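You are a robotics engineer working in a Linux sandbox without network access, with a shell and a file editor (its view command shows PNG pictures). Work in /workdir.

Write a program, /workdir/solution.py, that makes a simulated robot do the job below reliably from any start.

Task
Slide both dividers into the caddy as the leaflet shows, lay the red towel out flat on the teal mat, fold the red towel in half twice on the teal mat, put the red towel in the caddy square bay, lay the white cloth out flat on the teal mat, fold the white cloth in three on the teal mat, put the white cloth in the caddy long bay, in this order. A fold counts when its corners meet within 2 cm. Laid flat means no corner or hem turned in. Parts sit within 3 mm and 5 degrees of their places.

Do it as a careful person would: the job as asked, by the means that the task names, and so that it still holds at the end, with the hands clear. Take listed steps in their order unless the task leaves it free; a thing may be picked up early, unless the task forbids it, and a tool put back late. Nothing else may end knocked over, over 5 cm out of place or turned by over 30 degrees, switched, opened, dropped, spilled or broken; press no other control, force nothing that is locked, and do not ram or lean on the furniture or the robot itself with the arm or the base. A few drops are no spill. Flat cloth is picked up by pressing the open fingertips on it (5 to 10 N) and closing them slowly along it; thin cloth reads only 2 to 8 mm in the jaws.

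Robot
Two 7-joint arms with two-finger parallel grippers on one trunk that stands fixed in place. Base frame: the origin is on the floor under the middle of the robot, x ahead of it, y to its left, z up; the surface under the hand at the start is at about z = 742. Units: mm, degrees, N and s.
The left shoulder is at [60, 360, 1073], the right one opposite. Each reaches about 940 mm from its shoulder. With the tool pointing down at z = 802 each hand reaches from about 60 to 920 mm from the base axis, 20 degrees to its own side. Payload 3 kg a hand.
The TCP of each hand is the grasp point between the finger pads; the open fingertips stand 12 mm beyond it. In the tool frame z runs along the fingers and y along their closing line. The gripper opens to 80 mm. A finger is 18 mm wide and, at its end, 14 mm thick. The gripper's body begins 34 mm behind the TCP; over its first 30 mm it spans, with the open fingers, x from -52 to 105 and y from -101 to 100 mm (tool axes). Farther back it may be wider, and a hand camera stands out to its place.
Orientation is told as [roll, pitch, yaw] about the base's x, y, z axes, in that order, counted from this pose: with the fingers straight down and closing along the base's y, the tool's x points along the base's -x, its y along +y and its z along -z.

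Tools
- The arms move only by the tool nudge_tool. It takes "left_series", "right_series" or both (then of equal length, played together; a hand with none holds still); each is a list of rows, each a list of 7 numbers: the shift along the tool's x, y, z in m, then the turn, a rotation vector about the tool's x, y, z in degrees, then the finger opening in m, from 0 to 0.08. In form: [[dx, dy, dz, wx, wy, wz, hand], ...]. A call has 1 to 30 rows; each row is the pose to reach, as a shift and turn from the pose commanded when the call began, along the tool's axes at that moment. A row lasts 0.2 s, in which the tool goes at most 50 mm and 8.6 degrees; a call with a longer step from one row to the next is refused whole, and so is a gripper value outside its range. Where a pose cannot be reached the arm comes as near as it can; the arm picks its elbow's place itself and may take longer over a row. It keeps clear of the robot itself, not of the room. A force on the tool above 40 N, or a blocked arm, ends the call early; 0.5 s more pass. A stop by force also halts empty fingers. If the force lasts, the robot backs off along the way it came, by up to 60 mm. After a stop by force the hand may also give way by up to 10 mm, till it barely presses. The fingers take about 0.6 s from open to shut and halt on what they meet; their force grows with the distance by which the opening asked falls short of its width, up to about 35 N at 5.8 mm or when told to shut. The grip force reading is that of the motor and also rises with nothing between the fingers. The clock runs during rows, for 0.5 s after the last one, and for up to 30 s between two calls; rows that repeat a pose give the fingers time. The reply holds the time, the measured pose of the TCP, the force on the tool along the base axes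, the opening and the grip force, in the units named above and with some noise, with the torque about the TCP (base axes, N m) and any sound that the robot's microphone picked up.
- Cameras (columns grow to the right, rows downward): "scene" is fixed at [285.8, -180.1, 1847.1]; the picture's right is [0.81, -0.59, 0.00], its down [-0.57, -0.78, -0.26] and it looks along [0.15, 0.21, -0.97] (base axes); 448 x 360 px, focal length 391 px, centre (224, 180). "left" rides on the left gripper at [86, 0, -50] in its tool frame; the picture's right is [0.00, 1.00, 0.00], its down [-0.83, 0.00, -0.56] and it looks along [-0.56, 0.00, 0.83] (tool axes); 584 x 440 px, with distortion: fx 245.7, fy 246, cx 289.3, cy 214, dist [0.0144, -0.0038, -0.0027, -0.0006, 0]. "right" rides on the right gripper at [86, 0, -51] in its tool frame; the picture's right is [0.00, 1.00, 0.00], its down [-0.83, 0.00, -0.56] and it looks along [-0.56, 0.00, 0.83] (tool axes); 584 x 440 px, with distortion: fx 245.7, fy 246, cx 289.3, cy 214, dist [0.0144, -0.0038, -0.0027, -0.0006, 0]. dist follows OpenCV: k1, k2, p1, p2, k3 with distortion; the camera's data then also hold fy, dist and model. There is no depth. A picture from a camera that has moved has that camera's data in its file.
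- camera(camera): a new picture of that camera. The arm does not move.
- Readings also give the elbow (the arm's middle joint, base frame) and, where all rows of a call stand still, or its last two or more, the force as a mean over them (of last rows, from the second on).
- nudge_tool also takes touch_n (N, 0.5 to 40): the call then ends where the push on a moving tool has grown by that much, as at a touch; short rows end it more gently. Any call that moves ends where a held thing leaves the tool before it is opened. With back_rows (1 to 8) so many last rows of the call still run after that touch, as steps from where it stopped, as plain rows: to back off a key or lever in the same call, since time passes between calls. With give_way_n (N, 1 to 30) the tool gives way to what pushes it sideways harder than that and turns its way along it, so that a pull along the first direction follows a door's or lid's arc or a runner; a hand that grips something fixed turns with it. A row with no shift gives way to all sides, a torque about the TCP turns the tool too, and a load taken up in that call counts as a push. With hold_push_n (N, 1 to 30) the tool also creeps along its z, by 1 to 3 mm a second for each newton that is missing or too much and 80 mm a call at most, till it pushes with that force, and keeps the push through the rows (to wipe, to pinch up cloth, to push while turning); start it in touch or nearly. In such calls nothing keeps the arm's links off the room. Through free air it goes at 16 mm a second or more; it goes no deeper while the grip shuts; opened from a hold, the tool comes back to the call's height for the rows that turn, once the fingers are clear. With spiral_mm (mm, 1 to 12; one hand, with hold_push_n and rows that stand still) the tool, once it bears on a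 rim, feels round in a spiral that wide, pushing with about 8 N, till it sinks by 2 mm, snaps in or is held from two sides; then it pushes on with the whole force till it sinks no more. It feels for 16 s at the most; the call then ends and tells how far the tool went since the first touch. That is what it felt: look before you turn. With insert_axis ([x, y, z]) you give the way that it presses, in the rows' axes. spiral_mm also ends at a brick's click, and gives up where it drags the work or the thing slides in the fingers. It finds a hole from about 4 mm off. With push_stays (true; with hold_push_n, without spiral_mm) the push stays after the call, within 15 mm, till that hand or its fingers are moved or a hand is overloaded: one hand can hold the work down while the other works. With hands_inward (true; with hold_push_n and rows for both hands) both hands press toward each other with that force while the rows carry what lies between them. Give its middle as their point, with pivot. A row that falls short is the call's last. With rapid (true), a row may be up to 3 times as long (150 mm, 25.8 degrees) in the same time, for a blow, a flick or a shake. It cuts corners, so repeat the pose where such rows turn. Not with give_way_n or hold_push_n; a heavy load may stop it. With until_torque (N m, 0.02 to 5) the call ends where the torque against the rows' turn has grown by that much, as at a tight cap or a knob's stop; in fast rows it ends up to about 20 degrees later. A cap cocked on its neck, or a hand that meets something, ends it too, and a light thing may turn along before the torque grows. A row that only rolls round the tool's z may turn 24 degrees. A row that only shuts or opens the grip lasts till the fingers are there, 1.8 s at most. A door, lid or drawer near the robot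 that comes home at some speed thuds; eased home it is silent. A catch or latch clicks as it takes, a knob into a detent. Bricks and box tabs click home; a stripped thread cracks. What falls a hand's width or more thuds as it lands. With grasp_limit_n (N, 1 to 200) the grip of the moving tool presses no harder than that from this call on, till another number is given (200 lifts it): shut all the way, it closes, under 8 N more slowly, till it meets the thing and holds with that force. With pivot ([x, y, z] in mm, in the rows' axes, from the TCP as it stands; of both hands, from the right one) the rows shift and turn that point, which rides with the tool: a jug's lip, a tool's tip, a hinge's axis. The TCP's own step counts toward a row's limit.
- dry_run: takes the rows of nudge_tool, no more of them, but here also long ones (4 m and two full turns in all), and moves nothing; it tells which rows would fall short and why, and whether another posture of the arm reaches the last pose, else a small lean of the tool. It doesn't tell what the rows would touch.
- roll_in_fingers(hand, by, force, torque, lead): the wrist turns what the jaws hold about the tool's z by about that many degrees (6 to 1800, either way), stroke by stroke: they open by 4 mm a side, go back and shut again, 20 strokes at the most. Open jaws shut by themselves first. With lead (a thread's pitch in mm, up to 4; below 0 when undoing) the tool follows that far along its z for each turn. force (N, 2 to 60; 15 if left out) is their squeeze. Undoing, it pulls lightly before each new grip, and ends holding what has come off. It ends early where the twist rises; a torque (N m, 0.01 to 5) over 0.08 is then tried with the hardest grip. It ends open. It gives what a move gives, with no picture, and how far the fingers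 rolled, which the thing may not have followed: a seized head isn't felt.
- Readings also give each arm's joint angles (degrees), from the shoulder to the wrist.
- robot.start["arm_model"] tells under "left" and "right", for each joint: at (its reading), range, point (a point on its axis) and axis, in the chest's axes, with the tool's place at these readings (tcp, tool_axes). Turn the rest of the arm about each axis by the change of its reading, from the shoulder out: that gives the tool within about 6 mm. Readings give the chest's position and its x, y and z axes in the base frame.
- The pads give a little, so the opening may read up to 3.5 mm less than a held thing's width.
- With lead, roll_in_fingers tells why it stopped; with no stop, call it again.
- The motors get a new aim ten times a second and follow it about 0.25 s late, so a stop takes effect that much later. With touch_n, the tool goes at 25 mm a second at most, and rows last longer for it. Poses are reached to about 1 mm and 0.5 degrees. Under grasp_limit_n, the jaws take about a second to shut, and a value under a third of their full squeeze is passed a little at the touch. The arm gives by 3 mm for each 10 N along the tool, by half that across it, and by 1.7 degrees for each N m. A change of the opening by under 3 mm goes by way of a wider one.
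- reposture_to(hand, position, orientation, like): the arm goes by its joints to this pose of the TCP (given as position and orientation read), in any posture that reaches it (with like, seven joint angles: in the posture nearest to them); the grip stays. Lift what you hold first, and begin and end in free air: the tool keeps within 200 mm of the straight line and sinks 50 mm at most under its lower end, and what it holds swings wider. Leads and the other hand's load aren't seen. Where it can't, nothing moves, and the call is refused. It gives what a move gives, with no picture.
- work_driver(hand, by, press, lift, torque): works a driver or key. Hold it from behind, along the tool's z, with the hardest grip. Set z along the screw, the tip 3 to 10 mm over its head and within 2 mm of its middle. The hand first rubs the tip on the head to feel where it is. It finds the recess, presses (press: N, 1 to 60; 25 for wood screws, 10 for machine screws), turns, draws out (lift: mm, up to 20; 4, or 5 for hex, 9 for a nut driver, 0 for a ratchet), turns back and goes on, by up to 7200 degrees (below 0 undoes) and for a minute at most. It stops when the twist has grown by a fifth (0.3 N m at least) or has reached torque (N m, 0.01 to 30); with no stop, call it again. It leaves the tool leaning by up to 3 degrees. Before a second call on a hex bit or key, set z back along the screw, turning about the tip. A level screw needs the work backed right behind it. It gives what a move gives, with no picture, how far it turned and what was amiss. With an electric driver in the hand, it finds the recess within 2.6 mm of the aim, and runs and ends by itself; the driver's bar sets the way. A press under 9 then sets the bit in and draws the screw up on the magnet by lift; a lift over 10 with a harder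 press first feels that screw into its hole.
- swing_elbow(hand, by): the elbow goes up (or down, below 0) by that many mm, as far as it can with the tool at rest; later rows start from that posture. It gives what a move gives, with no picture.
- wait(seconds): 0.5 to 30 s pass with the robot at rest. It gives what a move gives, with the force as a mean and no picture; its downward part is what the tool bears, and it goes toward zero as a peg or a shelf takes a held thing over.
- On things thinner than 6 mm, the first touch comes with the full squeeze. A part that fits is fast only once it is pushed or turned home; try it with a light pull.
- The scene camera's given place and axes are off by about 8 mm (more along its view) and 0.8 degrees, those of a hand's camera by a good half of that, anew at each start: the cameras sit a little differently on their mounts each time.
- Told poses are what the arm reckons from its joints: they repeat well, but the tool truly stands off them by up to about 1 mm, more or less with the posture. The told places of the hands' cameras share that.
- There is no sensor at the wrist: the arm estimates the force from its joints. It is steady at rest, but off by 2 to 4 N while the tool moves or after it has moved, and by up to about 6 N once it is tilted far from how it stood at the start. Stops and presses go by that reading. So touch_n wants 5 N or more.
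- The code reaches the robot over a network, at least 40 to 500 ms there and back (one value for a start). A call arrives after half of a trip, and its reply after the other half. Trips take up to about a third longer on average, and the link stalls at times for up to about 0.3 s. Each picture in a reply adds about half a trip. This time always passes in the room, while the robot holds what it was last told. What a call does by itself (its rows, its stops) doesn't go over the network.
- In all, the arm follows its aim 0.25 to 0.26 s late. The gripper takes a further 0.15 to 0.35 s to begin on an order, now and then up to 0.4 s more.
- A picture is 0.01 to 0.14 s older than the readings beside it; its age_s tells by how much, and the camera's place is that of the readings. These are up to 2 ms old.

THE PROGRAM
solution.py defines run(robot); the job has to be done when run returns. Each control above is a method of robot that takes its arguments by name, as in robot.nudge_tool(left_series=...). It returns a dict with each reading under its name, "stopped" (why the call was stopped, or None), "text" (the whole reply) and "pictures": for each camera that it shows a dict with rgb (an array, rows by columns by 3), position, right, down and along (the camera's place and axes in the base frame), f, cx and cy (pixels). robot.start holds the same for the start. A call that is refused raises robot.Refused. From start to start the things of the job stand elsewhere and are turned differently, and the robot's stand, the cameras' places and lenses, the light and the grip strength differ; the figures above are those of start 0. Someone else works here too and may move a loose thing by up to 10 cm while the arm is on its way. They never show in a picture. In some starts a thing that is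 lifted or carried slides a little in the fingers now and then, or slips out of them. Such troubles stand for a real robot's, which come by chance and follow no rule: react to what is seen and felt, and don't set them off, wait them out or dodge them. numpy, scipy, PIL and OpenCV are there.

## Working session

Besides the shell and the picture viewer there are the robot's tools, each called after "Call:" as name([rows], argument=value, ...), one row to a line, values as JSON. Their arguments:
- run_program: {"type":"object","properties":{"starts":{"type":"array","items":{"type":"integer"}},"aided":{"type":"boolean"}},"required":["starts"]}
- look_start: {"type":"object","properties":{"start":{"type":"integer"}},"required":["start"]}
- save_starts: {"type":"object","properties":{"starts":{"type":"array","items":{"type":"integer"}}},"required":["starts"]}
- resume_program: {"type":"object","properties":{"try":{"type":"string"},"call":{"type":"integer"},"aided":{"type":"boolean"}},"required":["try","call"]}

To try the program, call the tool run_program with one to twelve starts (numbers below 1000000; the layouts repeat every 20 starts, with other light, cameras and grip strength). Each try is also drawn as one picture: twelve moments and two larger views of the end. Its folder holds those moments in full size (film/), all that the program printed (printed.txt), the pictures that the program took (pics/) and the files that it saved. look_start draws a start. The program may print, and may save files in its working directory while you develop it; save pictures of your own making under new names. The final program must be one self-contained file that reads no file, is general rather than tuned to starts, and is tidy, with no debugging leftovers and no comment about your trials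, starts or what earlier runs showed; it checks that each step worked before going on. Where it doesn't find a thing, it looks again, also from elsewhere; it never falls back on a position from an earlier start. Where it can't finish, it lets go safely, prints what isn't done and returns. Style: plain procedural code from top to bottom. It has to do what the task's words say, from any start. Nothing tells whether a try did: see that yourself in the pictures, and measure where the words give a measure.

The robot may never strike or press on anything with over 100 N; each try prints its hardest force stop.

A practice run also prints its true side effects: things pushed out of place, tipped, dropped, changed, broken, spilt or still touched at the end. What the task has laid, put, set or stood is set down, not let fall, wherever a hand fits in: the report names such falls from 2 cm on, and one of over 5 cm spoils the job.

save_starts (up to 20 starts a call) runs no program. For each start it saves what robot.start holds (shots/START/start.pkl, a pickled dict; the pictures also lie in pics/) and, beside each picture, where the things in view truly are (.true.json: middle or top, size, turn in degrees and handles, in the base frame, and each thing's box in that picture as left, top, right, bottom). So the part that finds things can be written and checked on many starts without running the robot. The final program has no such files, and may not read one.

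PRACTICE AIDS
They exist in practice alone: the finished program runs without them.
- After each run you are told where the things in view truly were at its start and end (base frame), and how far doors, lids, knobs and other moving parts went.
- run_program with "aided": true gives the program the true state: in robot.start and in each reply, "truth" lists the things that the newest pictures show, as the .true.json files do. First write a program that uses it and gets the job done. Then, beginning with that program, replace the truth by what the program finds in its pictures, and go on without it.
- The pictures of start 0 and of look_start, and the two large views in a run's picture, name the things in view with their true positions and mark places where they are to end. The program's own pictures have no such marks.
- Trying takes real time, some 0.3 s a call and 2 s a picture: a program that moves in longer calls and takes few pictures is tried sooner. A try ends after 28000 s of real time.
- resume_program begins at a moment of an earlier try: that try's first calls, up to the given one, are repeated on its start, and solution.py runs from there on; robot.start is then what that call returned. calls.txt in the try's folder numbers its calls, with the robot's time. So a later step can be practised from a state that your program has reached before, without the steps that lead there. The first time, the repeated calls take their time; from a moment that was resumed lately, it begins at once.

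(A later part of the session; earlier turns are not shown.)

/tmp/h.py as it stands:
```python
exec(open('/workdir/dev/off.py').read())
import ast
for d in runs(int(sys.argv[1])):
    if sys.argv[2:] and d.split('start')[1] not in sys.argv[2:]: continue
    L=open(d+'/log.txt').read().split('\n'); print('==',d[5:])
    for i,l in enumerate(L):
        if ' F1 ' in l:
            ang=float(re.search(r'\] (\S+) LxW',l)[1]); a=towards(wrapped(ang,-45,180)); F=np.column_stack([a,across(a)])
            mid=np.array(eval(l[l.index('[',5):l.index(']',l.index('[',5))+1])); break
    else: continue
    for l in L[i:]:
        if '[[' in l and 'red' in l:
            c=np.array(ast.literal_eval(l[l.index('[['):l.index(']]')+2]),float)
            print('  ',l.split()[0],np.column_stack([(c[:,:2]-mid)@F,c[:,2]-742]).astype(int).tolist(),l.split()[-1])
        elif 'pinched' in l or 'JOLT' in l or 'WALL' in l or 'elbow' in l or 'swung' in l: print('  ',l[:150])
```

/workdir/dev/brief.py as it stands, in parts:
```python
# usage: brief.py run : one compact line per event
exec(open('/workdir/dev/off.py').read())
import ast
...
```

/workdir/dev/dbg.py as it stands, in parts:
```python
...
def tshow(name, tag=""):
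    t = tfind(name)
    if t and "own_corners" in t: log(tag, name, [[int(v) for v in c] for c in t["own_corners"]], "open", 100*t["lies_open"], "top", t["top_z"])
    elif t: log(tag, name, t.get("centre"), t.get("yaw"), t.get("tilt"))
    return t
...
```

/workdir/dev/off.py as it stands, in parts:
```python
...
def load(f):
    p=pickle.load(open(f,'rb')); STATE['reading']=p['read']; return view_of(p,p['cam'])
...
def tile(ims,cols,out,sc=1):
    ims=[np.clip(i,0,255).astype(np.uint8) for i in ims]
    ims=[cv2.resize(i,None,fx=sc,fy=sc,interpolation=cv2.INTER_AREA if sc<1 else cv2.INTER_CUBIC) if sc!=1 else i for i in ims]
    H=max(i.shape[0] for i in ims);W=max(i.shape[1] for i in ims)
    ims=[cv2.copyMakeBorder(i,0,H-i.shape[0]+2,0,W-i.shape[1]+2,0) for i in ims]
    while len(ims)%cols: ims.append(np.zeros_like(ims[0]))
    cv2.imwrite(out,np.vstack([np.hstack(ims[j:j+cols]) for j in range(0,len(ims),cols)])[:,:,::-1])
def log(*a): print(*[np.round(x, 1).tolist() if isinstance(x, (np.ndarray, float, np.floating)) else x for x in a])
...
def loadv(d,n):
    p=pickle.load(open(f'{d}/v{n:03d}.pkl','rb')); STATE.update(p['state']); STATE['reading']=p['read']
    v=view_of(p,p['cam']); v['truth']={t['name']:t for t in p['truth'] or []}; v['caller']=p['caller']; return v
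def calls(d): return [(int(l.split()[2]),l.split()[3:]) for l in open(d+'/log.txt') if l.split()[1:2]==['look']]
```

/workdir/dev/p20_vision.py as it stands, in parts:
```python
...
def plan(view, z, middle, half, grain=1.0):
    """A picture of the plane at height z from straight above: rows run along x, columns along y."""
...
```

```bash
cd /workdir; cat > /tmp/f1b.py <<'E'
exec(open('/workdir/dev/off.py').read())
ims=[]; tags=sys.argv[1].split(',')
for spec in sys.argv[2:]:
    r,s=spec.split('/'); d=f'runs/{int(r):03d}_start{s}'
    for l in [l.split() for l in open(d+'/log.txt')]:
      if l[1:2]==['CLOTH'] and l[3] in tags:
        v=loadv(d,int(l[2])); txt=' '.join(l); mid=np.array(eval(txt[txt.index('[',2):txt.index(']',txt.index('[',2))+1]))
        H=int(os.environ.get('H',160))
        c=plan(v,746,mid,H,H/160); im=c['rgb']; im=np.clip(255*(im/np.percentile(im,99.5))**1.0,0,255).astype(np.uint8).copy()
        for t in v['truth'].values():
            for k,p in enumerate(t.get('own_corners',[])): cv2.circle(im,tuple(int(x) for x in ((np.array(p[:2])-c['origin'])*160/H)[::-1]),3,[(0,255,0),(255,255,0),(0,255,255),(255,255,255)][k])
        im=im[::-1,::-1].copy(); cv2.putText(im,spec+l[3],(2,12),0,0.45,(255,255,0),1); ims.append(im)
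tile(ims,4,'v/a.png')
E
python3 /tmp/f1b.py F1 41/3 41/4 41/5 41/10 41/6 39/4 36/5 36/12
```

```text
(no output)
```

View /workdir/v/a.png

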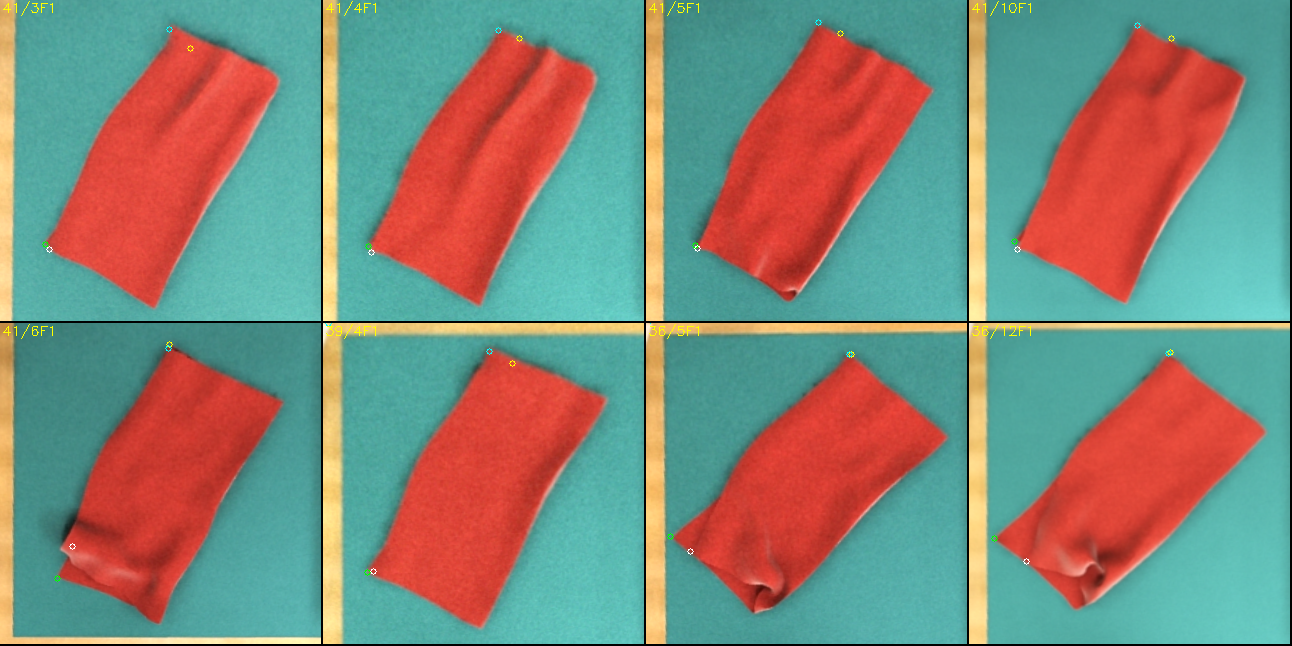

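```bash
cd /workdir; H=100 python3 /tmp/f1b.py F2,END 41/4 41/16; cp v/a.png v/b.png; python3 /tmp/h.py 41 4 16 | cut -c1-170; cat > /tmp/u.py <<'E'
exec(open('/workdir/dev/off.py').read())
ims=[]
for s in (4,16):
  for f in sorted(glob.glob(f'runs/041_start{s}/t_*'))[:3]:
    im=np.array(pickle.load(open(f,'rb'))['rgb']).astype(np.float32); im=255*(im/255)**0.7
    im=np.clip(im[20:420,80:508],0,255).astype(np.uint8).copy(); ims.append(im)
tile(ims,3,'v/a.png')
a=cv2.imread('v/a.png'); b=cv2.imread('v/b.png'); w=max(a.shape[1],b.shape[1])
cv2.imwrite('v/a.png',np.vstack([np.pad(x,((0,0),(0,w-x.shape[1]),(0,0))) for x in (a,b)]))
E
python3 /tmp/u.py
```

```text
== 041_start4
   [229|996] [[-130, 60, 1], [124, 27, 1], [121, 50, 3], [-133, 55, 6]] 761.0
   [233|1002] swung left [30, 1, 4, 145, 0, 31, -83] 
   [246|1061] pinched l: [440.1, 97.9, 756.8] [7.4, 0.0, -118.9] F[0.2, 0.2, 7.2] w4.5 g20.6 
   [246|1065] [[-131, 36, 1], [98, 38, 2], [89, 51, 3], [-139, 30, 5]] 776.0
   [251|1111] [[-23, 36, 84], [98, 38, 2], [89, 52, 3], [-27, 34, 93]] 854.0
   [254|1137] [[66, 35, 27], [98, 38, 1], [94, 56, 1], [62, 33, 36]] 796.0
   [264|1178] [[74, 45, 16], [98, 38, 1], [94, 56, 1], [99, 52, 11]] 774.0
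   [269|1187] swung left [47, 19, -25, 122, 27, 38, -118] 
   [272|1192] swung right [-1, 11, 36, 137, -19, 24, -11] 
   [284|1261] pinched l: [588.5, 82.5, 758.1] [7.0, -8.0, -119.2] F[-4.3, 1.9, 7.2] w2.5 g27.0 r: [530.0, -16.0, 757.5] [-6.7, -8.1, 62.4] F[-4.8, 1.6, 7
   [284|1270] [[161, 56, 12], [100, 41, 2], [107, 55, 1], [180, 49, 2]] 767.0
   [294|1356] [[-85, 37, 18], [-97, -10, 52], [-100, 15, 59], [-85, 31, 1]] 898.0
   [307|1424] swung right [-8, -28, -9, 156, -5, 51, -43] 
   [312|1436] [[-82, 43, 1], [-38, 21, 9], [-42, 51, 13], [-91, 30, 1]] 767.0
== 041_start16
   [211|1037] [[-132, 62, 1], [114, 51, 9], [118, 60, 21], [-130, 49, 4]] 763.0
   [215|1046] swung left [26, 0, 7, 146, 0, 31, -87] 
   [227|1113] pinched l: [436.5, 108.9, 756.4] [7.7, 0.0, -120.6] F[3.2, -4.1, 9.0] w4.4 g22.6 
   [227|1116] [[-125, 35, 24], [82, 51, 9], [86, 59, 19], [-129, 26, 15]] 778.0
   [233|1171] [[-8, 36, 108], [79, 51, 8], [82, 60, 21], [-16, 27, 101]] 854.0
   [235|1201] [[86, 35, 59], [81, 53, 4], [94, 56, 15], [79, 26, 52]] 805.0
   [245|1241] [[84, 59, 17], [79, 53, 2], [92, 56, 9], [107, 51, 13]] 770.0
   [250|1250] swung left [47, 18, -26, 124, 27, 38, -121] 
   [252|1256] swung right [-1, 11, 36, 137, -22, 25, -4] 
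   [263|1323] pinched l: [579.5, 86.1, 758.9] [7.0, -8.4, -123.3] F[-4.3, 2.1, 9.1] w0.0 g1.9 r: [527.9, -4.0, 761.1] [-6.9, -8.8, 59.1] F[-1.9, 7.0, 10.
   [263|1332] [[78, 61, 24], [79, 53, 1], [91, 58, 8], [115, 48, 28]] 774.0
```

View /workdir/v/a.png

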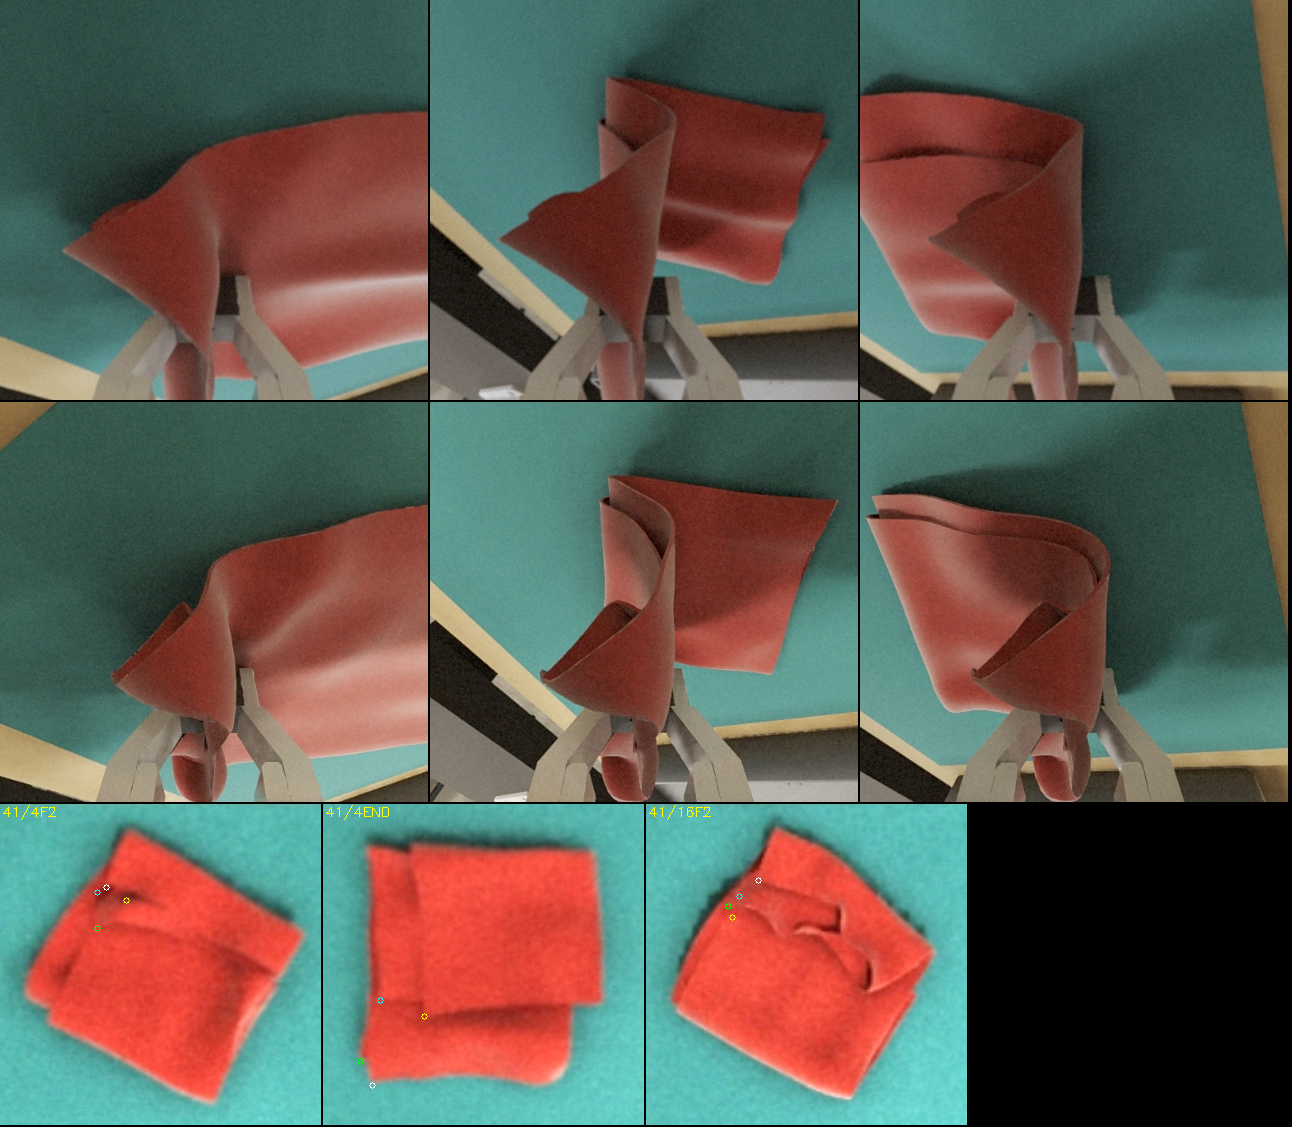

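```bash
cd /workdir; cat dev/off.py; for s in 8 9 10 11; do echo "== $s"; cut -c1-190 runs/007_start$s/log.txt | grep -v -E "^\S+ (swung|elbow)" | head -48; done
```

```text
# offline helpers
import glob,pickle,sys,os
os.chdir('/workdir')
for f in sorted(glob.glob('dev/p[0-9][0-9]_*.py')): exec(open(f).read())
STATE.update(balance={h:np.ones(3,np.float32) for h in HANDS}, mount={h:np.zeros(6) for h in HANDS})
np.set_printoptions(precision=2,suppress=True,linewidth=200)
def load(f):
    p=pickle.load(open(f,'rb')); STATE['reading']=p['read']; return view_of(p,p['cam'])
def runs(n): return [d for d in sorted(glob.glob(f'runs/{n:03d}_*'),key=lambda d:int(d.split('start')[1]))]
def tile(ims,cols,out,sc=1):
    ims=[np.clip(i,0,255).astype(np.uint8) for i in ims]
    ims=[cv2.resize(i,None,fx=sc,fy=sc,interpolation=cv2.INTER_AREA if sc<1 else cv2.INTER_CUBIC) if sc!=1 else i for i in ims]
    H=max(i.shape[0] for i in ims);W=max(i.shape[1] for i in ims)
    ims=[cv2.copyMakeBorder(i,0,H-i.shape[0]+2,0,W-i.shape[1]+2,0) for i in ims]
    while len(ims)%cols: ims.append(np.zeros_like(ims[0]))
    cv2.imwrite(out,np.vstack([np.hstack(ims[j:j+cols]) for j in range(0,len(ims),cols)])[:,:,::-1])
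def log(*a): print(*[np.round(x, 1).tolist() if isinstance(x, (np.ndarray, float, np.floating)) else x for x in a])
def show(*a): pass
def tshow(*a): pass
def loadv(d,n):
    p=pickle.load(open(f'{d}/v{n:03d}.pkl','rb')); STATE.update(p['state']); STATE['reading']=p['read']
    v=view_of(p,p['cam']); v['truth']={t['name']:t for t in p['truth'] or []}; v['caller']=p['caller']; return v
def calls(d): return [(int(l.split()[2]),l.split()[3:]) for l in open(d+'/log.txt') if l.split()[1:2]==['look']]
== 8
[2|4] look 1 left look_down search
[8|15] look 2 right calibrate survey
[14|22] look 3 right calibrate survey
[18|28] look 4 right calibrate survey
[21|32] look 5 right calibrate survey
[30|43] look 6 left calibrate survey
[36|51] look 7 left calibrate survey
[40|56] look 8 left calibrate survey
[43|61] look 9 left calibrate survey
[50|70] look 10 right look_down search
[53|74] look 11 right look_down find_caddy
[53|74] {'middle': array([524.09125712,  40.11085276]), 'angle': np.float64(0.08462176810113689), 'length': np.float64(340.27924553096557), 'width': np.float64(320.0380401282765), 'z': np.fl
[56|79] look 12 left look_down search
[61|85] look 13 left look_down find_divider
[61|85] found [509.6, 472.5, 767.8] -0.0 23.4 96
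[63|92] look 14 left look_down find_divider
[63|92] ribs [-6.199999809265137, -0.6000000238418579]
[78|116] look 15 left look_along aim_divider
[78|116] through 11.9 [28, 28]
[78|116] along ([509.46, -294.56], np.float64(0.23))
[82|125] look 16 right look_from_side aim_divider
[82|125] side 65 caddy err 2.7 d [4.5, 0.0, 2.3] [-0.0, -0.3, -0.0] now [507.1, -316.8, 844.8]
[82|125]  long divider [512.0, -313.0, 848.0] -90.0 0
[92|139] settled l: [458.4, -318.6, 824.2] [-0.3, 0.4, 0.6] F[-0.2, 1.0, -0.1] w3.6 g36.0 
[92|139] want [457.9, -318.8, 824.2]
[92|140] look 17 left slide_in fit_divider
[92|140]  long divider [515.0, -314.0, 811.0] -89.0 0
[94|147] look 18 left slide_in fit_divider
[94|147] entered l: [457.9, -319.0, 808.8] [-0.2, -0.8, 0.1] F[-1.5, 0.1, 1.6] w3.6 g36.7 
[94|147] width 21.1 18.2
[94|147]  long divider [516.0, -315.0, 799.0] -90.0 2
[96|153] look 19 left look_along aim_divider
[96|153] through 1.3 [31, 31]
[96|153] along ([509.61, -294.47], np.float64(0.27))
[98|157] look 20 right look_from_side aim_divider
[98|157] side 66 caddy err 2.4 d [-0.8, 0.0, -0.8] [0.0, -1.7, -0.0] now [510.7, -318.5, 845.3]
[98|157]  long divider [516.0, -315.0, 850.0] -90.0 1
[108|170] settled l: [458.5, -318.7, 825.4] [0.1, 2.1, 0.3] F[0.0, -0.9, -0.6] w3.6 g36.3 
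[108|170] want [457.8, -318.7, 825.0]
[108|172] look 21 left slide_in fit_divider
[108|172]  long divider [515.0, -315.0, 813.0] -90.0 0
[110|178] look 22 left slide_in fit_divider
[110|178] entered l: [457.2, -319.4, 810.2] [0.1, 1.1, 0.2] F[-0.9, 0.6, 2.7] w3.6 g36.1 
[110|178] width 17.9 15.2
[110|178]  long divider [515.0, -316.0, 800.0] -90.0 2
[112|183] look 23 left look_along aim_divider
[112|183] through -2.9 [34, 34]
[112|183] along ([509.64, -294.37], np.float64(0.21))
== 9
[2|4] look 1 left look_down search
[8|13] look 2 right calibrate survey
[14|20] look 3 right calibrate survey
[17|26] look 4 right calibrate survey
[20|31] look 5 right calibrate survey
[28|40] look 6 left calibrate survey
[34|49] look 7 left calibrate survey
[37|55] look 8 left calibrate survey
[40|61] look 9 left calibrate survey
[47|71] look 10 right look_down search
[49|74] look 11 right look_down find_caddy
[49|75] {'middle': array([525.1548177 ,  39.38814853]), 'angle': np.float64(0.2576911607060215), 'length': np.float64(341.48308890943963), 'width': np.float64(321.2245853491571), 'z': np.flo
[52|80] look 12 left look_down search
[56|85] look 13 left look_down find_divider
[56|86] found [509.0, 472.8, 768.0] 0.2 23.0 117
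[58|90] look 14 left look_down find_divider
[58|90] ribs [-5.400000095367432, -1.100000023841858]
[74|115] look 15 left look_along aim_divider
[74|115] through -6.4 [27, 27]
[74|115] along ([510.35, -295.77], np.float64(0.22))
[78|124] look 16 right look_from_side aim_divider
[78|125] side 98 caddy err 0.8 d [-0.8, 0.0, -1.3] [-0.1, -0.0, 0.0] now [515.1, -317.1, 849.2]
[78|125]  long divider [515.0, -314.0, 849.0] -90.0 0
[86|138] settled l: [451.2, -320.2, 821.5] [0.1, 0.2, 0.0] F[1.0, 0.2, -1.4] w3.9 g24.3 
[86|138] want [452.7, -320.0, 821.5]
[86|140] look 17 left slide_in fit_divider
[86|140]  long divider [509.0, -317.0, 807.0] -90.0 0
[89|145] look 18 left slide_in fit_divider
[89|145] entered l: [452.6, -319.8, 805.6] [-0.1, -0.1, 0.3] F[-1.8, -0.1, -0.7] w3.7 g24.1 
[89|145] width 22.4 22.0
[89|145]  long divider [511.0, -316.0, 792.0] -90.0 0
[91|150] bottom l: [453.3, -319.8, 783.0] [-0.2, -0.2, 0.4] F[1.4, -1.1, 0.6] w3.7 g24.2 stopped in row 7 (left hand): the force on the tool changed by as much as was asked; the commanded po
[91|150]  long divider [511.0, -316.0, 769.0] -90.0 0
[101|162] look 19 left is_seated fit_divider
[101|162] seated? 43 [-2.8, 2.2] [2.2, 0.0, -0.3]
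[105|168] look 20 left look_down search
[108|172] look 21 right look_down search
[113|179] look 22 left look_down search
[120|188] look 23 right look_down find_divider
[120|188] found [504.3, -318.6, 768.0] -0.2 21.1 11
[123|192] look 24 right look_down find_divider
[123|192] found [515.3, -318.3, 768.0] 1.7 15.0 16
[123|192] TROUBLE the long divider was not made out
[123|192]  l: [380.2, 500.1, 1029.4] [-0.2, -0.1, -0.1] F[1.2, -1.4, -0.4] w79.9 g0.0 r: [564.5, -469.4, 1059.1] [0.1, 23.9, -0.1] F[0.9, 0.1, -1.9] w80.0 g0.1 
[123|193]  long divider [511.0, -316.0, 769.0] -90.0 0
[123|193]  caddy [510.0, -295.0, 760.0] -90.0 0
[128|200] look 25 left look_down search
[131|205] look 26 right look_down search
== 10
[2|5] look 1 left look_down search
[8|13] look 2 right calibrate survey
[14|21] look 3 right calibrate survey
[18|26] look 4 right calibrate survey
[21|31] look 5 right calibrate survey
[30|42] look 6 left calibrate survey
[36|49] look 7 left calibrate survey
[40|55] look 8 left calibrate survey
[43|60] look 9 left calibrate survey
[50|69] look 10 right look_down search
[52|73] look 11 right look_down find_caddy
[52|73] {'middle': array([525.46123267,  39.56119734]), 'angle': np.float64(-0.0030230120792302164), 'length': np.float64(340.5961105231729), 'width': np.float64(320.55102517858984), 'z': np
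[56|78] look 12 left look_down search
[61|86] look 13 left look_down find_divider
[61|86] found [510.9, 472.0, 768.9] -0.0 22.9 106
[64|89] look 14 left look_down find_divider
[64|89] ribs [-5.599999904632568, -0.6000000238418579]
[79|116] look 15 left look_along aim_divider
[79|116] through 1.3 [29, 30]
[79|116] along None
[79|116] TROUBLE aim the caddy is not where it was
[79|116]  l: [457.7, -317.6, 861.4] [0.0, -0.4, 0.1] F[0.4, 3.6, -0.9] w3.8 g30.5 r: [380.9, -499.7, 1033.2] [0.1, 0.2, 0.0] F[0.4, -0.5, 1.2] w80.0 g0.1 
[82|122] TROUBLE a hand did not get to its place
[82|122]  l: [457.5, -317.6, 860.9] [0.0, -0.4, 0.1] F[0.6, 2.7, -0.7] w3.8 g31.1 r: [418.4, -459.0, 1047.7] [0.1, 4.8, -0.1] F[-0.5, -1.2, 0.2] w80.0 g0.1 
[82|123]  long divider [513.0, -314.0, 847.0] -90.0 0
[82|123]  caddy [510.0, -295.0, 760.0] -90.0 0
[102|152] look 16 left look_down search
[105|157] look 17 right look_down search
[110|163] look 18 left look_down find_divider
[110|163] found [574.9, 40.7, 768.9] -0.5 21.0 6
[114|169] TROUBLE a hand did not get to its place
[114|169]  l: [634.0, -46.9, 1056.4] [0.1, 23.8, 0.1] F[1.0, 1.7, -1.3] w79.8 g0.0 r: [380.6, -500.6, 1031.6] [0.4, 0.0, 0.0] F[-0.6, -1.1, 1.7] w80.0 g0.1 
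[114|170]  long divider [581.0, 43.0, 767.0] -90.0 0
[114|170]  caddy [510.0, -295.0, 760.0] -90.0 0
[122|182] look 19 left look_down search
[125|186] look 20 right look_down search
[130|193] look 21 left look_down find_divider
[130|193] found [576.3, 40.8, 768.9] -0.5 19.5 5
[135|198] TROUBLE a hand did not get to its place
[135|198]  l: [634.5, -45.2, 1056.6] [0.0, 23.9, -0.1] F[-1.9, 0.6, -2.7] w79.8 g0.0 r: [379.6, -499.8, 1032.9] [-0.1, 0.2, 0.0] F[0.9, -2.4, 0.7] w80.0 g0.0 
[135|199]  long divider [581.0, 43.0, 767.0] -90.0 0
[135|199]  caddy [510.0, -295.0, 760.0] -90.0 0
[142|209] look 22 left look_down search
[146|213] look 23 right look_down search
[151|220] look 24 left look_down find_divider
[151|220] found [574.9, 40.7, 768.9] -0.5 20.5 8
[155|224] TROUBLE a hand did not get to its place
[155|224]  l: [634.2, -44.8, 1056.7] [0.0, 24.1, 0.0] F[1.1, 1.9, 0.0] w79.8 g0.0 r: [379.8, -499.7, 1032.2] [0.0, 0.3, 0.0] F[0.0, -1.6, 1.1] w80.0 g0.1 
== 11
[2|4] look 1 left look_down search
[9|14] look 2 right calibrate survey
[15|21] look 3 right calibrate survey
[19|27] look 4 right calibrate survey
[22|31] look 5 right calibrate survey
[30|42] look 6 left calibrate survey
[36|52] look 7 left calibrate survey
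[40|59] look 8 left calibrate survey
[43|65] look 9 left calibrate survey
[50|75] look 10 right look_down search
[53|79] look 11 right look_down find_caddy
[53|79] {'middle': array([524.94146276,  40.27119288]), 'angle': np.float64(0.14348038813255284), 'length': np.float64(340.620500979987), 'width': np.float64(320.3699146523753), 'z': np.floa
[56|85] look 12 left look_down search
[61|91] look 13 left look_down find_divider
[61|91] found [510.4, 472.6, 768.7] 0.1 21.7 96
[63|96] look 14 left look_down find_divider
[63|96] ribs [-5.099999904632568, -0.6000000238418579]
[80|123] look 15 left look_along aim_divider
[80|123] through 9.7 [29, 28]
[80|123] along None
[80|123] TROUBLE aim the caddy is not where it was
[80|123]  l: [453.3, -319.1, 861.1] [0.1, 0.1, -0.1] F[0.5, 1.6, -0.8] w3.6 g32.8 r: [379.2, -499.6, 1031.9] [0.3, 0.1, -0.4] F[0.5, 0.1, 0.1] w79.9 g0.1 
[83|128] TROUBLE a hand did not get to its place
[83|128]  l: [453.8, -319.5, 861.0] [0.1, 0.2, -0.1] F[0.4, 0.8, 0.1] w3.6 g33.5 r: [416.0, -459.9, 1046.2] [0.2, 4.6, -0.1] F[1.0, -1.4, -0.3] w79.9 g0.1 
[83|129]  long divider [511.0, -316.0, 847.0] -90.0 0
[83|129]  caddy [510.0, -295.0, 760.0] -90.0 0
[102|158] look 16 left look_down search
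[105|162] look 17 left look_down find_divider
[105|162] found [581.3, 42.7, 768.7] 0.0 20.8 8
[109|166] TROUBLE a hand did not get to its place
[109|166]  l: [634.6, -44.1, 1057.0] [0.0, 24.0, 0.0] F[0.9, -0.1, 1.2] w79.9 g0.0 r: [380.5, -499.9, 1031.7] [0.0, 0.1, 0.1] F[1.3, -1.3, 0.3] w79.9 g0.0 
[109|168]  long divider [581.0, 45.0, 767.0] -90.0 0
[109|168]  caddy [510.0, -295.0, 760.0] -90.0 0
[116|177] look 18 left look_down search
[119|181] look 19 left look_down find_divider
[119|181] found [575.6, 50.3, 768.7] -3.8 22.8 2
[123|186] TROUBLE a hand did not get to its place
[123|186]  l: [630.3, -50.6, 1058.2] [-0.3, 24.1, -0.2] F[0.5, 0.6, 1.2] w79.9 g0.1 r: [379.4, -499.9, 1031.4] [0.0, 0.1, 0.1] F[0.3, -0.3, 0.8] w79.9 g0.0 
[123|188]  long divider [581.0, 45.0, 767.0] -90.0 0
[123|188]  caddy [510.0, -295.0, 760.0] -90.0 0
[130|197] look 20 left look_down search
[133|200] look 21 left look_down find_divider
[133|200] found [576.7, 44.4, 768.7] 0.9 22.4 5
[137|205] TROUBLE a hand did not get to its place
[137|205]  l: [630.2, -51.0, 1057.4] [-0.1, 24.0, 0.0] F[0.4, -0.8, 1.1] w79.9 g0.0 r: [379.9, -500.0, 1031.6] [0.0, 0.1, 0.1] F[1.3, -0.2, 0.1] w79.9 g0.1 
[137|206]  long divider [581.0, 45.0, 767.0] -90.0 0
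[137|206]  caddy [510.0, -295.0, 760.0] -90.0 0
```

```bash
cd /workdir/dev; ls; wc -l p*.py dbg.py; cat p00_head.py p10_motion.py
```

```text
brief.py
dbg.py
e1.py
e10.py
e11.py
e12.py
e13.py
e14.py
e15.py
e16.py
e16lib.py
e17.py
e17lib.py
e18.py
e19.py
e2.py
e20.py
e21.py
e22.py
e23.py
e24.py
e25.py
e26.py
e27.py
e28.py
e29.py
e3.py
e30.py
e31.py
e32.py
e4.py
e5.py
e6.py
e7.py
e8.py
e9.py
ed.py
lib0.py
mk.sh
mkst.py
mont.py
off.py
old_p60_a.txt
old_p60_b.txt
old_p60_c.txt
old_p60_d.txt
old_p60_e.txt
old_p60_f.txt
old_p60_g.txt
old_p60_h.txt
old_p60_i.txt
old_p60_j.txt
old_p60_k.txt
old_p60_l.txt
old_p60_m.txt
p00_head.py
p10_motion.py
p20_vision.py
p30_survey.py
p40_dividers.py
p50_cloth_seeing.py
p60_cloth.py
sheet.py
st.py
st16_4.py
st27_9.py
tp.py
tp2.py
undefined.py
   38 p00_head.py
  204 p10_motion.py
  157 p20_vision.py
  221 p30_survey.py
  299 p40_dividers.py
   99 p50_cloth_seeing.py
  688 p60_cloth.py
   76 dbg.py
 1782 total
"""Fit the dividers into the caddy, then flatten, fold and stow the towel and the cloth.

Lengths are in mm, angles in degrees, and everything is in the robot's base frame.
"""
import itertools
import math
import re

import cv2
import numpy as np
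from scipy import ndimage
from scipy.optimize import least_squares
from scipy.spatial.transform import Rotation

HANDS = ("left", "right")
SIDE = {"left": 1.0, "right": -1.0}
SHOULDER = {"left": np.array([60.0, 360.0]), "right": np.array([60.0, -360.0])}
REACH = 795.0                      # level reach from a shoulder with the tool pointing down
TIP = 12.0                         # the fingertips stand this far beyond the TCP
CAMERA_AT = np.array([86.0, 0.0, -50.0])
UP = np.array([0.0, 0.0, 1.0])

SURFACE = 742.0                    # about the height of the work surface, until it is measured
MAT_SIZE = (340.0, 320.0)
MAT_THICKNESS = 2.0
MAT_TINT = np.array([0.477, 1.0, 0.951])
CADDY_SIZE, CADDY_HEIGHT, CADDY_WALL = 304.0, 40.0, 4.0
LONG_SLOT, SHORT_SLOT = -24.0, 45.0        # how far the slots lie from the caddy's middle, in its own axes
DIVIDER_LENGTH = {"long": 294.0, "short": 168.0}
DIVIDER_HEIGHT, DIVIDER_THICKNESS = 50.0, 4.0
CLOTH_SIDE = 260.0
CLOTH_NAME = {"red": "red towel", "white": "white cloth"}

STATE = {}


class Trouble(Exception):
    """A step did not come out as it should."""


# ---------------------------------------------------------------- moving the hands

def turned(yaw=0.0, pitch=0.0, roll=0.0):
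    """Tool axes for these angles, counted from the pose with the fingers straight down."""
    return Rotation.from_euler("xyz", [roll, pitch, yaw], degrees=True).as_matrix() @ np.diag([-1.0, 1.0, -1.0])


def unit(vector):
    return np.asarray(vector, float) / max(np.linalg.norm(vector), 1e-9)


def heading(vector):
    return math.degrees(math.atan2(vector[1], vector[0]))


def towards(angle):
    return np.array([math.cos(math.radians(angle)), math.sin(math.radians(angle))])


def across(vector):
    """The level vector turned a quarter turn to the left."""
    return np.array([-vector[1], vector[0]])


def wrapped(angle, middle=0.0, period=360.0):
    return (angle - middle + period / 2) % period - period / 2 + middle


def at(xy, z):
    return np.array([xy[0], xy[1], z], float)


def other(hand):
    return "right" if hand == "left" else "left"


def stretch_to(hand, point):
    return np.linalg.norm(np.asarray(point)[:2] - SHOULDER[hand])


def nearer_hand(point):
    return min(HANDS, key=lambda hand: stretch_to(hand, point))


def position(hand):
    return np.array(STATE["reading"][hand + "_position"], float)


def axes(hand):
    roll, pitch, yaw = STATE["reading"][hand + "_orientation"]
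    return turned(yaw, pitch, roll)


def force(hand):
    return np.array(STATE["reading"][hand + "_wrist_force"], float)


def opening(hand):
    return STATE["reading"][hand + "_grip_width"]


def holding(hand):
    return STATE["grip"][hand] == 0 and opening(hand) > 0.8


def play(paths, **options):
    """Run each hand through its list of (position, axes, opening); returns why it stopped, or None."""
    count = max(len(path) for path in paths.values())
    for first in range(0, count, 30):
        series = {}
        for hand, path in paths.items():
            origin, frame = position(hand), axes(hand)
            part = (list(path) + [path[-1]] * (count - len(path)))[first:first + 30]
            series[hand + "_series"] = [
                [float(v) for v in (*(frame.T @ (place - origin) / 1000),
                                    *Rotation.from_matrix(frame.T @ pose).as_rotvec(degrees=True),
                                    min(grip, 80.0) / 1000)]
                for place, pose, grip in part]
            STATE["grip"][hand] = part[-1][2]
        try:
            STATE["reading"] = STATE["robot"].nudge_tool(**series, **options)
        except STATE["robot"].Refused as refusal:
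            return f"a hand fell short of its path ({refusal})"
        watch_arm()  #D
        if STATE["reading"]["stopped"]:
            return STATE["reading"]["stopped"]
    return None


def yaw_and_lean(hand, pose):
    """Split tool axes into a turn about the vertical, within the wrist's range, and the lean that remains."""
    x, y, z, w = Rotation.from_matrix(pose @ turned().T).as_quat()
    yaw = wrapped(2 * math.degrees(math.atan2(z, w)), -70 * SIDE[hand])
    return yaw, Rotation.from_matrix(turned(yaw).T @ pose).as_rotvec(degrees=True)


def route(goals, step, rest):
    """Paths that take the hands through their waypoints together, with a soft start and end.

    goals maps a hand to a waypoint (position, axes, opening) or to a list of them; None keeps a value.
    """
    tracks = {}
    for hand, points in goals.items():
        place, pose, grip = position(hand), axes(hand), STATE["grip"][hand]
        track = [np.hstack([place, *yaw_and_lean(hand, pose), grip])]
        for point in points if isinstance(points, list) else [points]:
            point = tuple(point) + (None,) * (3 - len(point))
            place, pose, grip = (old if new is None else new for old, new in zip((place, pose, grip), point))
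            track.append(np.hstack([place, *yaw_and_lean(hand, pose), grip]))
        tracks[hand] = np.array(track)
    legs = np.max([np.maximum(np.linalg.norm(np.diff(t[:, :3], axis=0), axis=1) / step,
                              np.hypot(np.diff(t[:, 3]), np.linalg.norm(np.diff(t[:, 4:7], axis=0), axis=1)) / 7.2)
                   for t in tracks.values()], axis=0) + 1e-3
    marks = np.concatenate([[0.0], np.cumsum(legs)])
    strides = np.ones(math.ceil(marks[-1]) + 1)
    strides[[0, -1]] = 0.5
    moments = np.concatenate([np.cumsum(strides) / strides.sum() * marks[-1], [marks[-1]] * rest])
    paths = {}
    for hand, track in tracks.items():
        rows = np.column_stack([np.interp(moments, marks, track[:, k]) for k in range(7)])
        grips = track[np.clip(np.searchsorted(marks, moments), 1, len(marks) - 1), 7]
        paths[hand] = [(row[:3], turned(row[3]) @ Rotation.from_rotvec(row[4:], degrees=True).as_matrix(), grip)
                       for row, grip in zip(rows, grips)]
    return paths


def move(goals, step=42.0, rest=0, **options):
    """Take the hands through their waypoints, going on where cloth that brushes off an open hand ends a call."""
    paths = route(goals, step, rest)
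    for _ in range(4):
        why = play(paths, **options)
        if why: log("STOP", why[:120])  #D
        if not why or "left the tool" not in why:
            break
        reached = int(np.argmin(sum(np.linalg.norm([row[0] - position(hand) for row in path], axis=1) for hand, path in paths.items())))
        paths = {hand: path[reached:] for hand, path in paths.items()}
    return why


def elbow_offset(hand):
    """How far the elbow has swung outward from the upright plane through the shoulder and the wrist."""
    wrist = position(hand) - 200 * axes(hand)[:, 2]
    return SIDE[hand] * (np.array(STATE["reading"][hand + "_elbow"])[:2] - SHOULDER[hand]) @ across(unit(wrist[:2] - SHOULDER[hand]))


def raise_elbow(hand, limit=70):
    """Bring back an elbow that has swung aside, where it might meet the wall or the other arm."""
    if abs(elbow_offset(hand)) > (limit if hand == "left" else 110):
        was = elbow_offset(hand)  #D
        STATE["reading"] = STATE["robot"].swing_elbow(hand=hand, by=200)
        log("elbow!", hand, was, elbow_offset(hand), [int(a) for a in STATE["reading"][hand + "_joint angles"]])  #D


def go(goals, **options):
    """Move through free air, and make sure that the hands got there."""
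    for _ in range(2):
        why = move(goals, **options)
        if why:
            raise Trouble(why)
        for hand in goals:
            raise_elbow(hand)
        goals = {hand: points[-1] if isinstance(points, list) else points for hand, points in goals.items()}
        if all(np.linalg.norm(position(hand) - point[0]) < 8 for hand, point in goals.items()):
            return
    show("NOT THERE"); log(goals, STATE["reading"]["text"][:400])  #D
    raise Trouble("a hand did not get to its place")


def swing(hand, place, pose):
    """Take an empty hand a long way by its joints, ending with the elbow upright over the arm's own line."""
    stretch, turn = stretch_to(hand, place), -SIDE[hand] * heading(place[:2] - SHOULDER[hand])
    like = [turn, np.interp(stretch, (350, 800), (-28, 55)), 0, np.interp(stretch, (350, 800), (155, 50)), 0, 65,
            turn + SIDE[hand] * yaw_and_lean(hand, pose)[0]]
    try:
        STATE["reading"] = STATE["robot"].reposture_to(
            hand=hand, position=place.tolist(), like=[float(angle) for angle in like],
            orientation=Rotation.from_matrix(pose @ turned().T).as_euler("xyz", degrees=True).tolist())
        log("swung", hand, [int(a) for a in STATE["reading"][hand + "_joint angles"]], STATE["reading"]["stopped"] or "")  #D
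    except STATE["robot"].Refused as refusal:
        log("REFUSED", hand, place, str(refusal)[:200])  #D
        pass


def settle(hand, place, pose):
    """Bring a hand to a pose as exactly as the arm allows."""
    for _ in range(4):
        why = move({hand: (place, pose)}, step=15.0, rest=1)
        if why:
            raise Trouble(why)
        if np.linalg.norm(position(hand) - place) < 0.35 and Rotation.from_matrix(axes(hand).T @ pose).magnitude() < 0.003:
            return


def set_grip(grips, rows=1):
    """Open or shut the fingers with the hands at rest."""
    return play({hand: [(position(hand), axes(hand), grip)] * rows for hand, grip in grips.items()})


def camera_pose(spot, yaw=0.0, pitch=20.0, roll=0.0):
    """The waypoint that brings a hand's camera to the spot."""
    pose = turned(yaw, pitch, roll)
    return np.asarray(spot, float) - pose @ CAMERA_AT, pose
```

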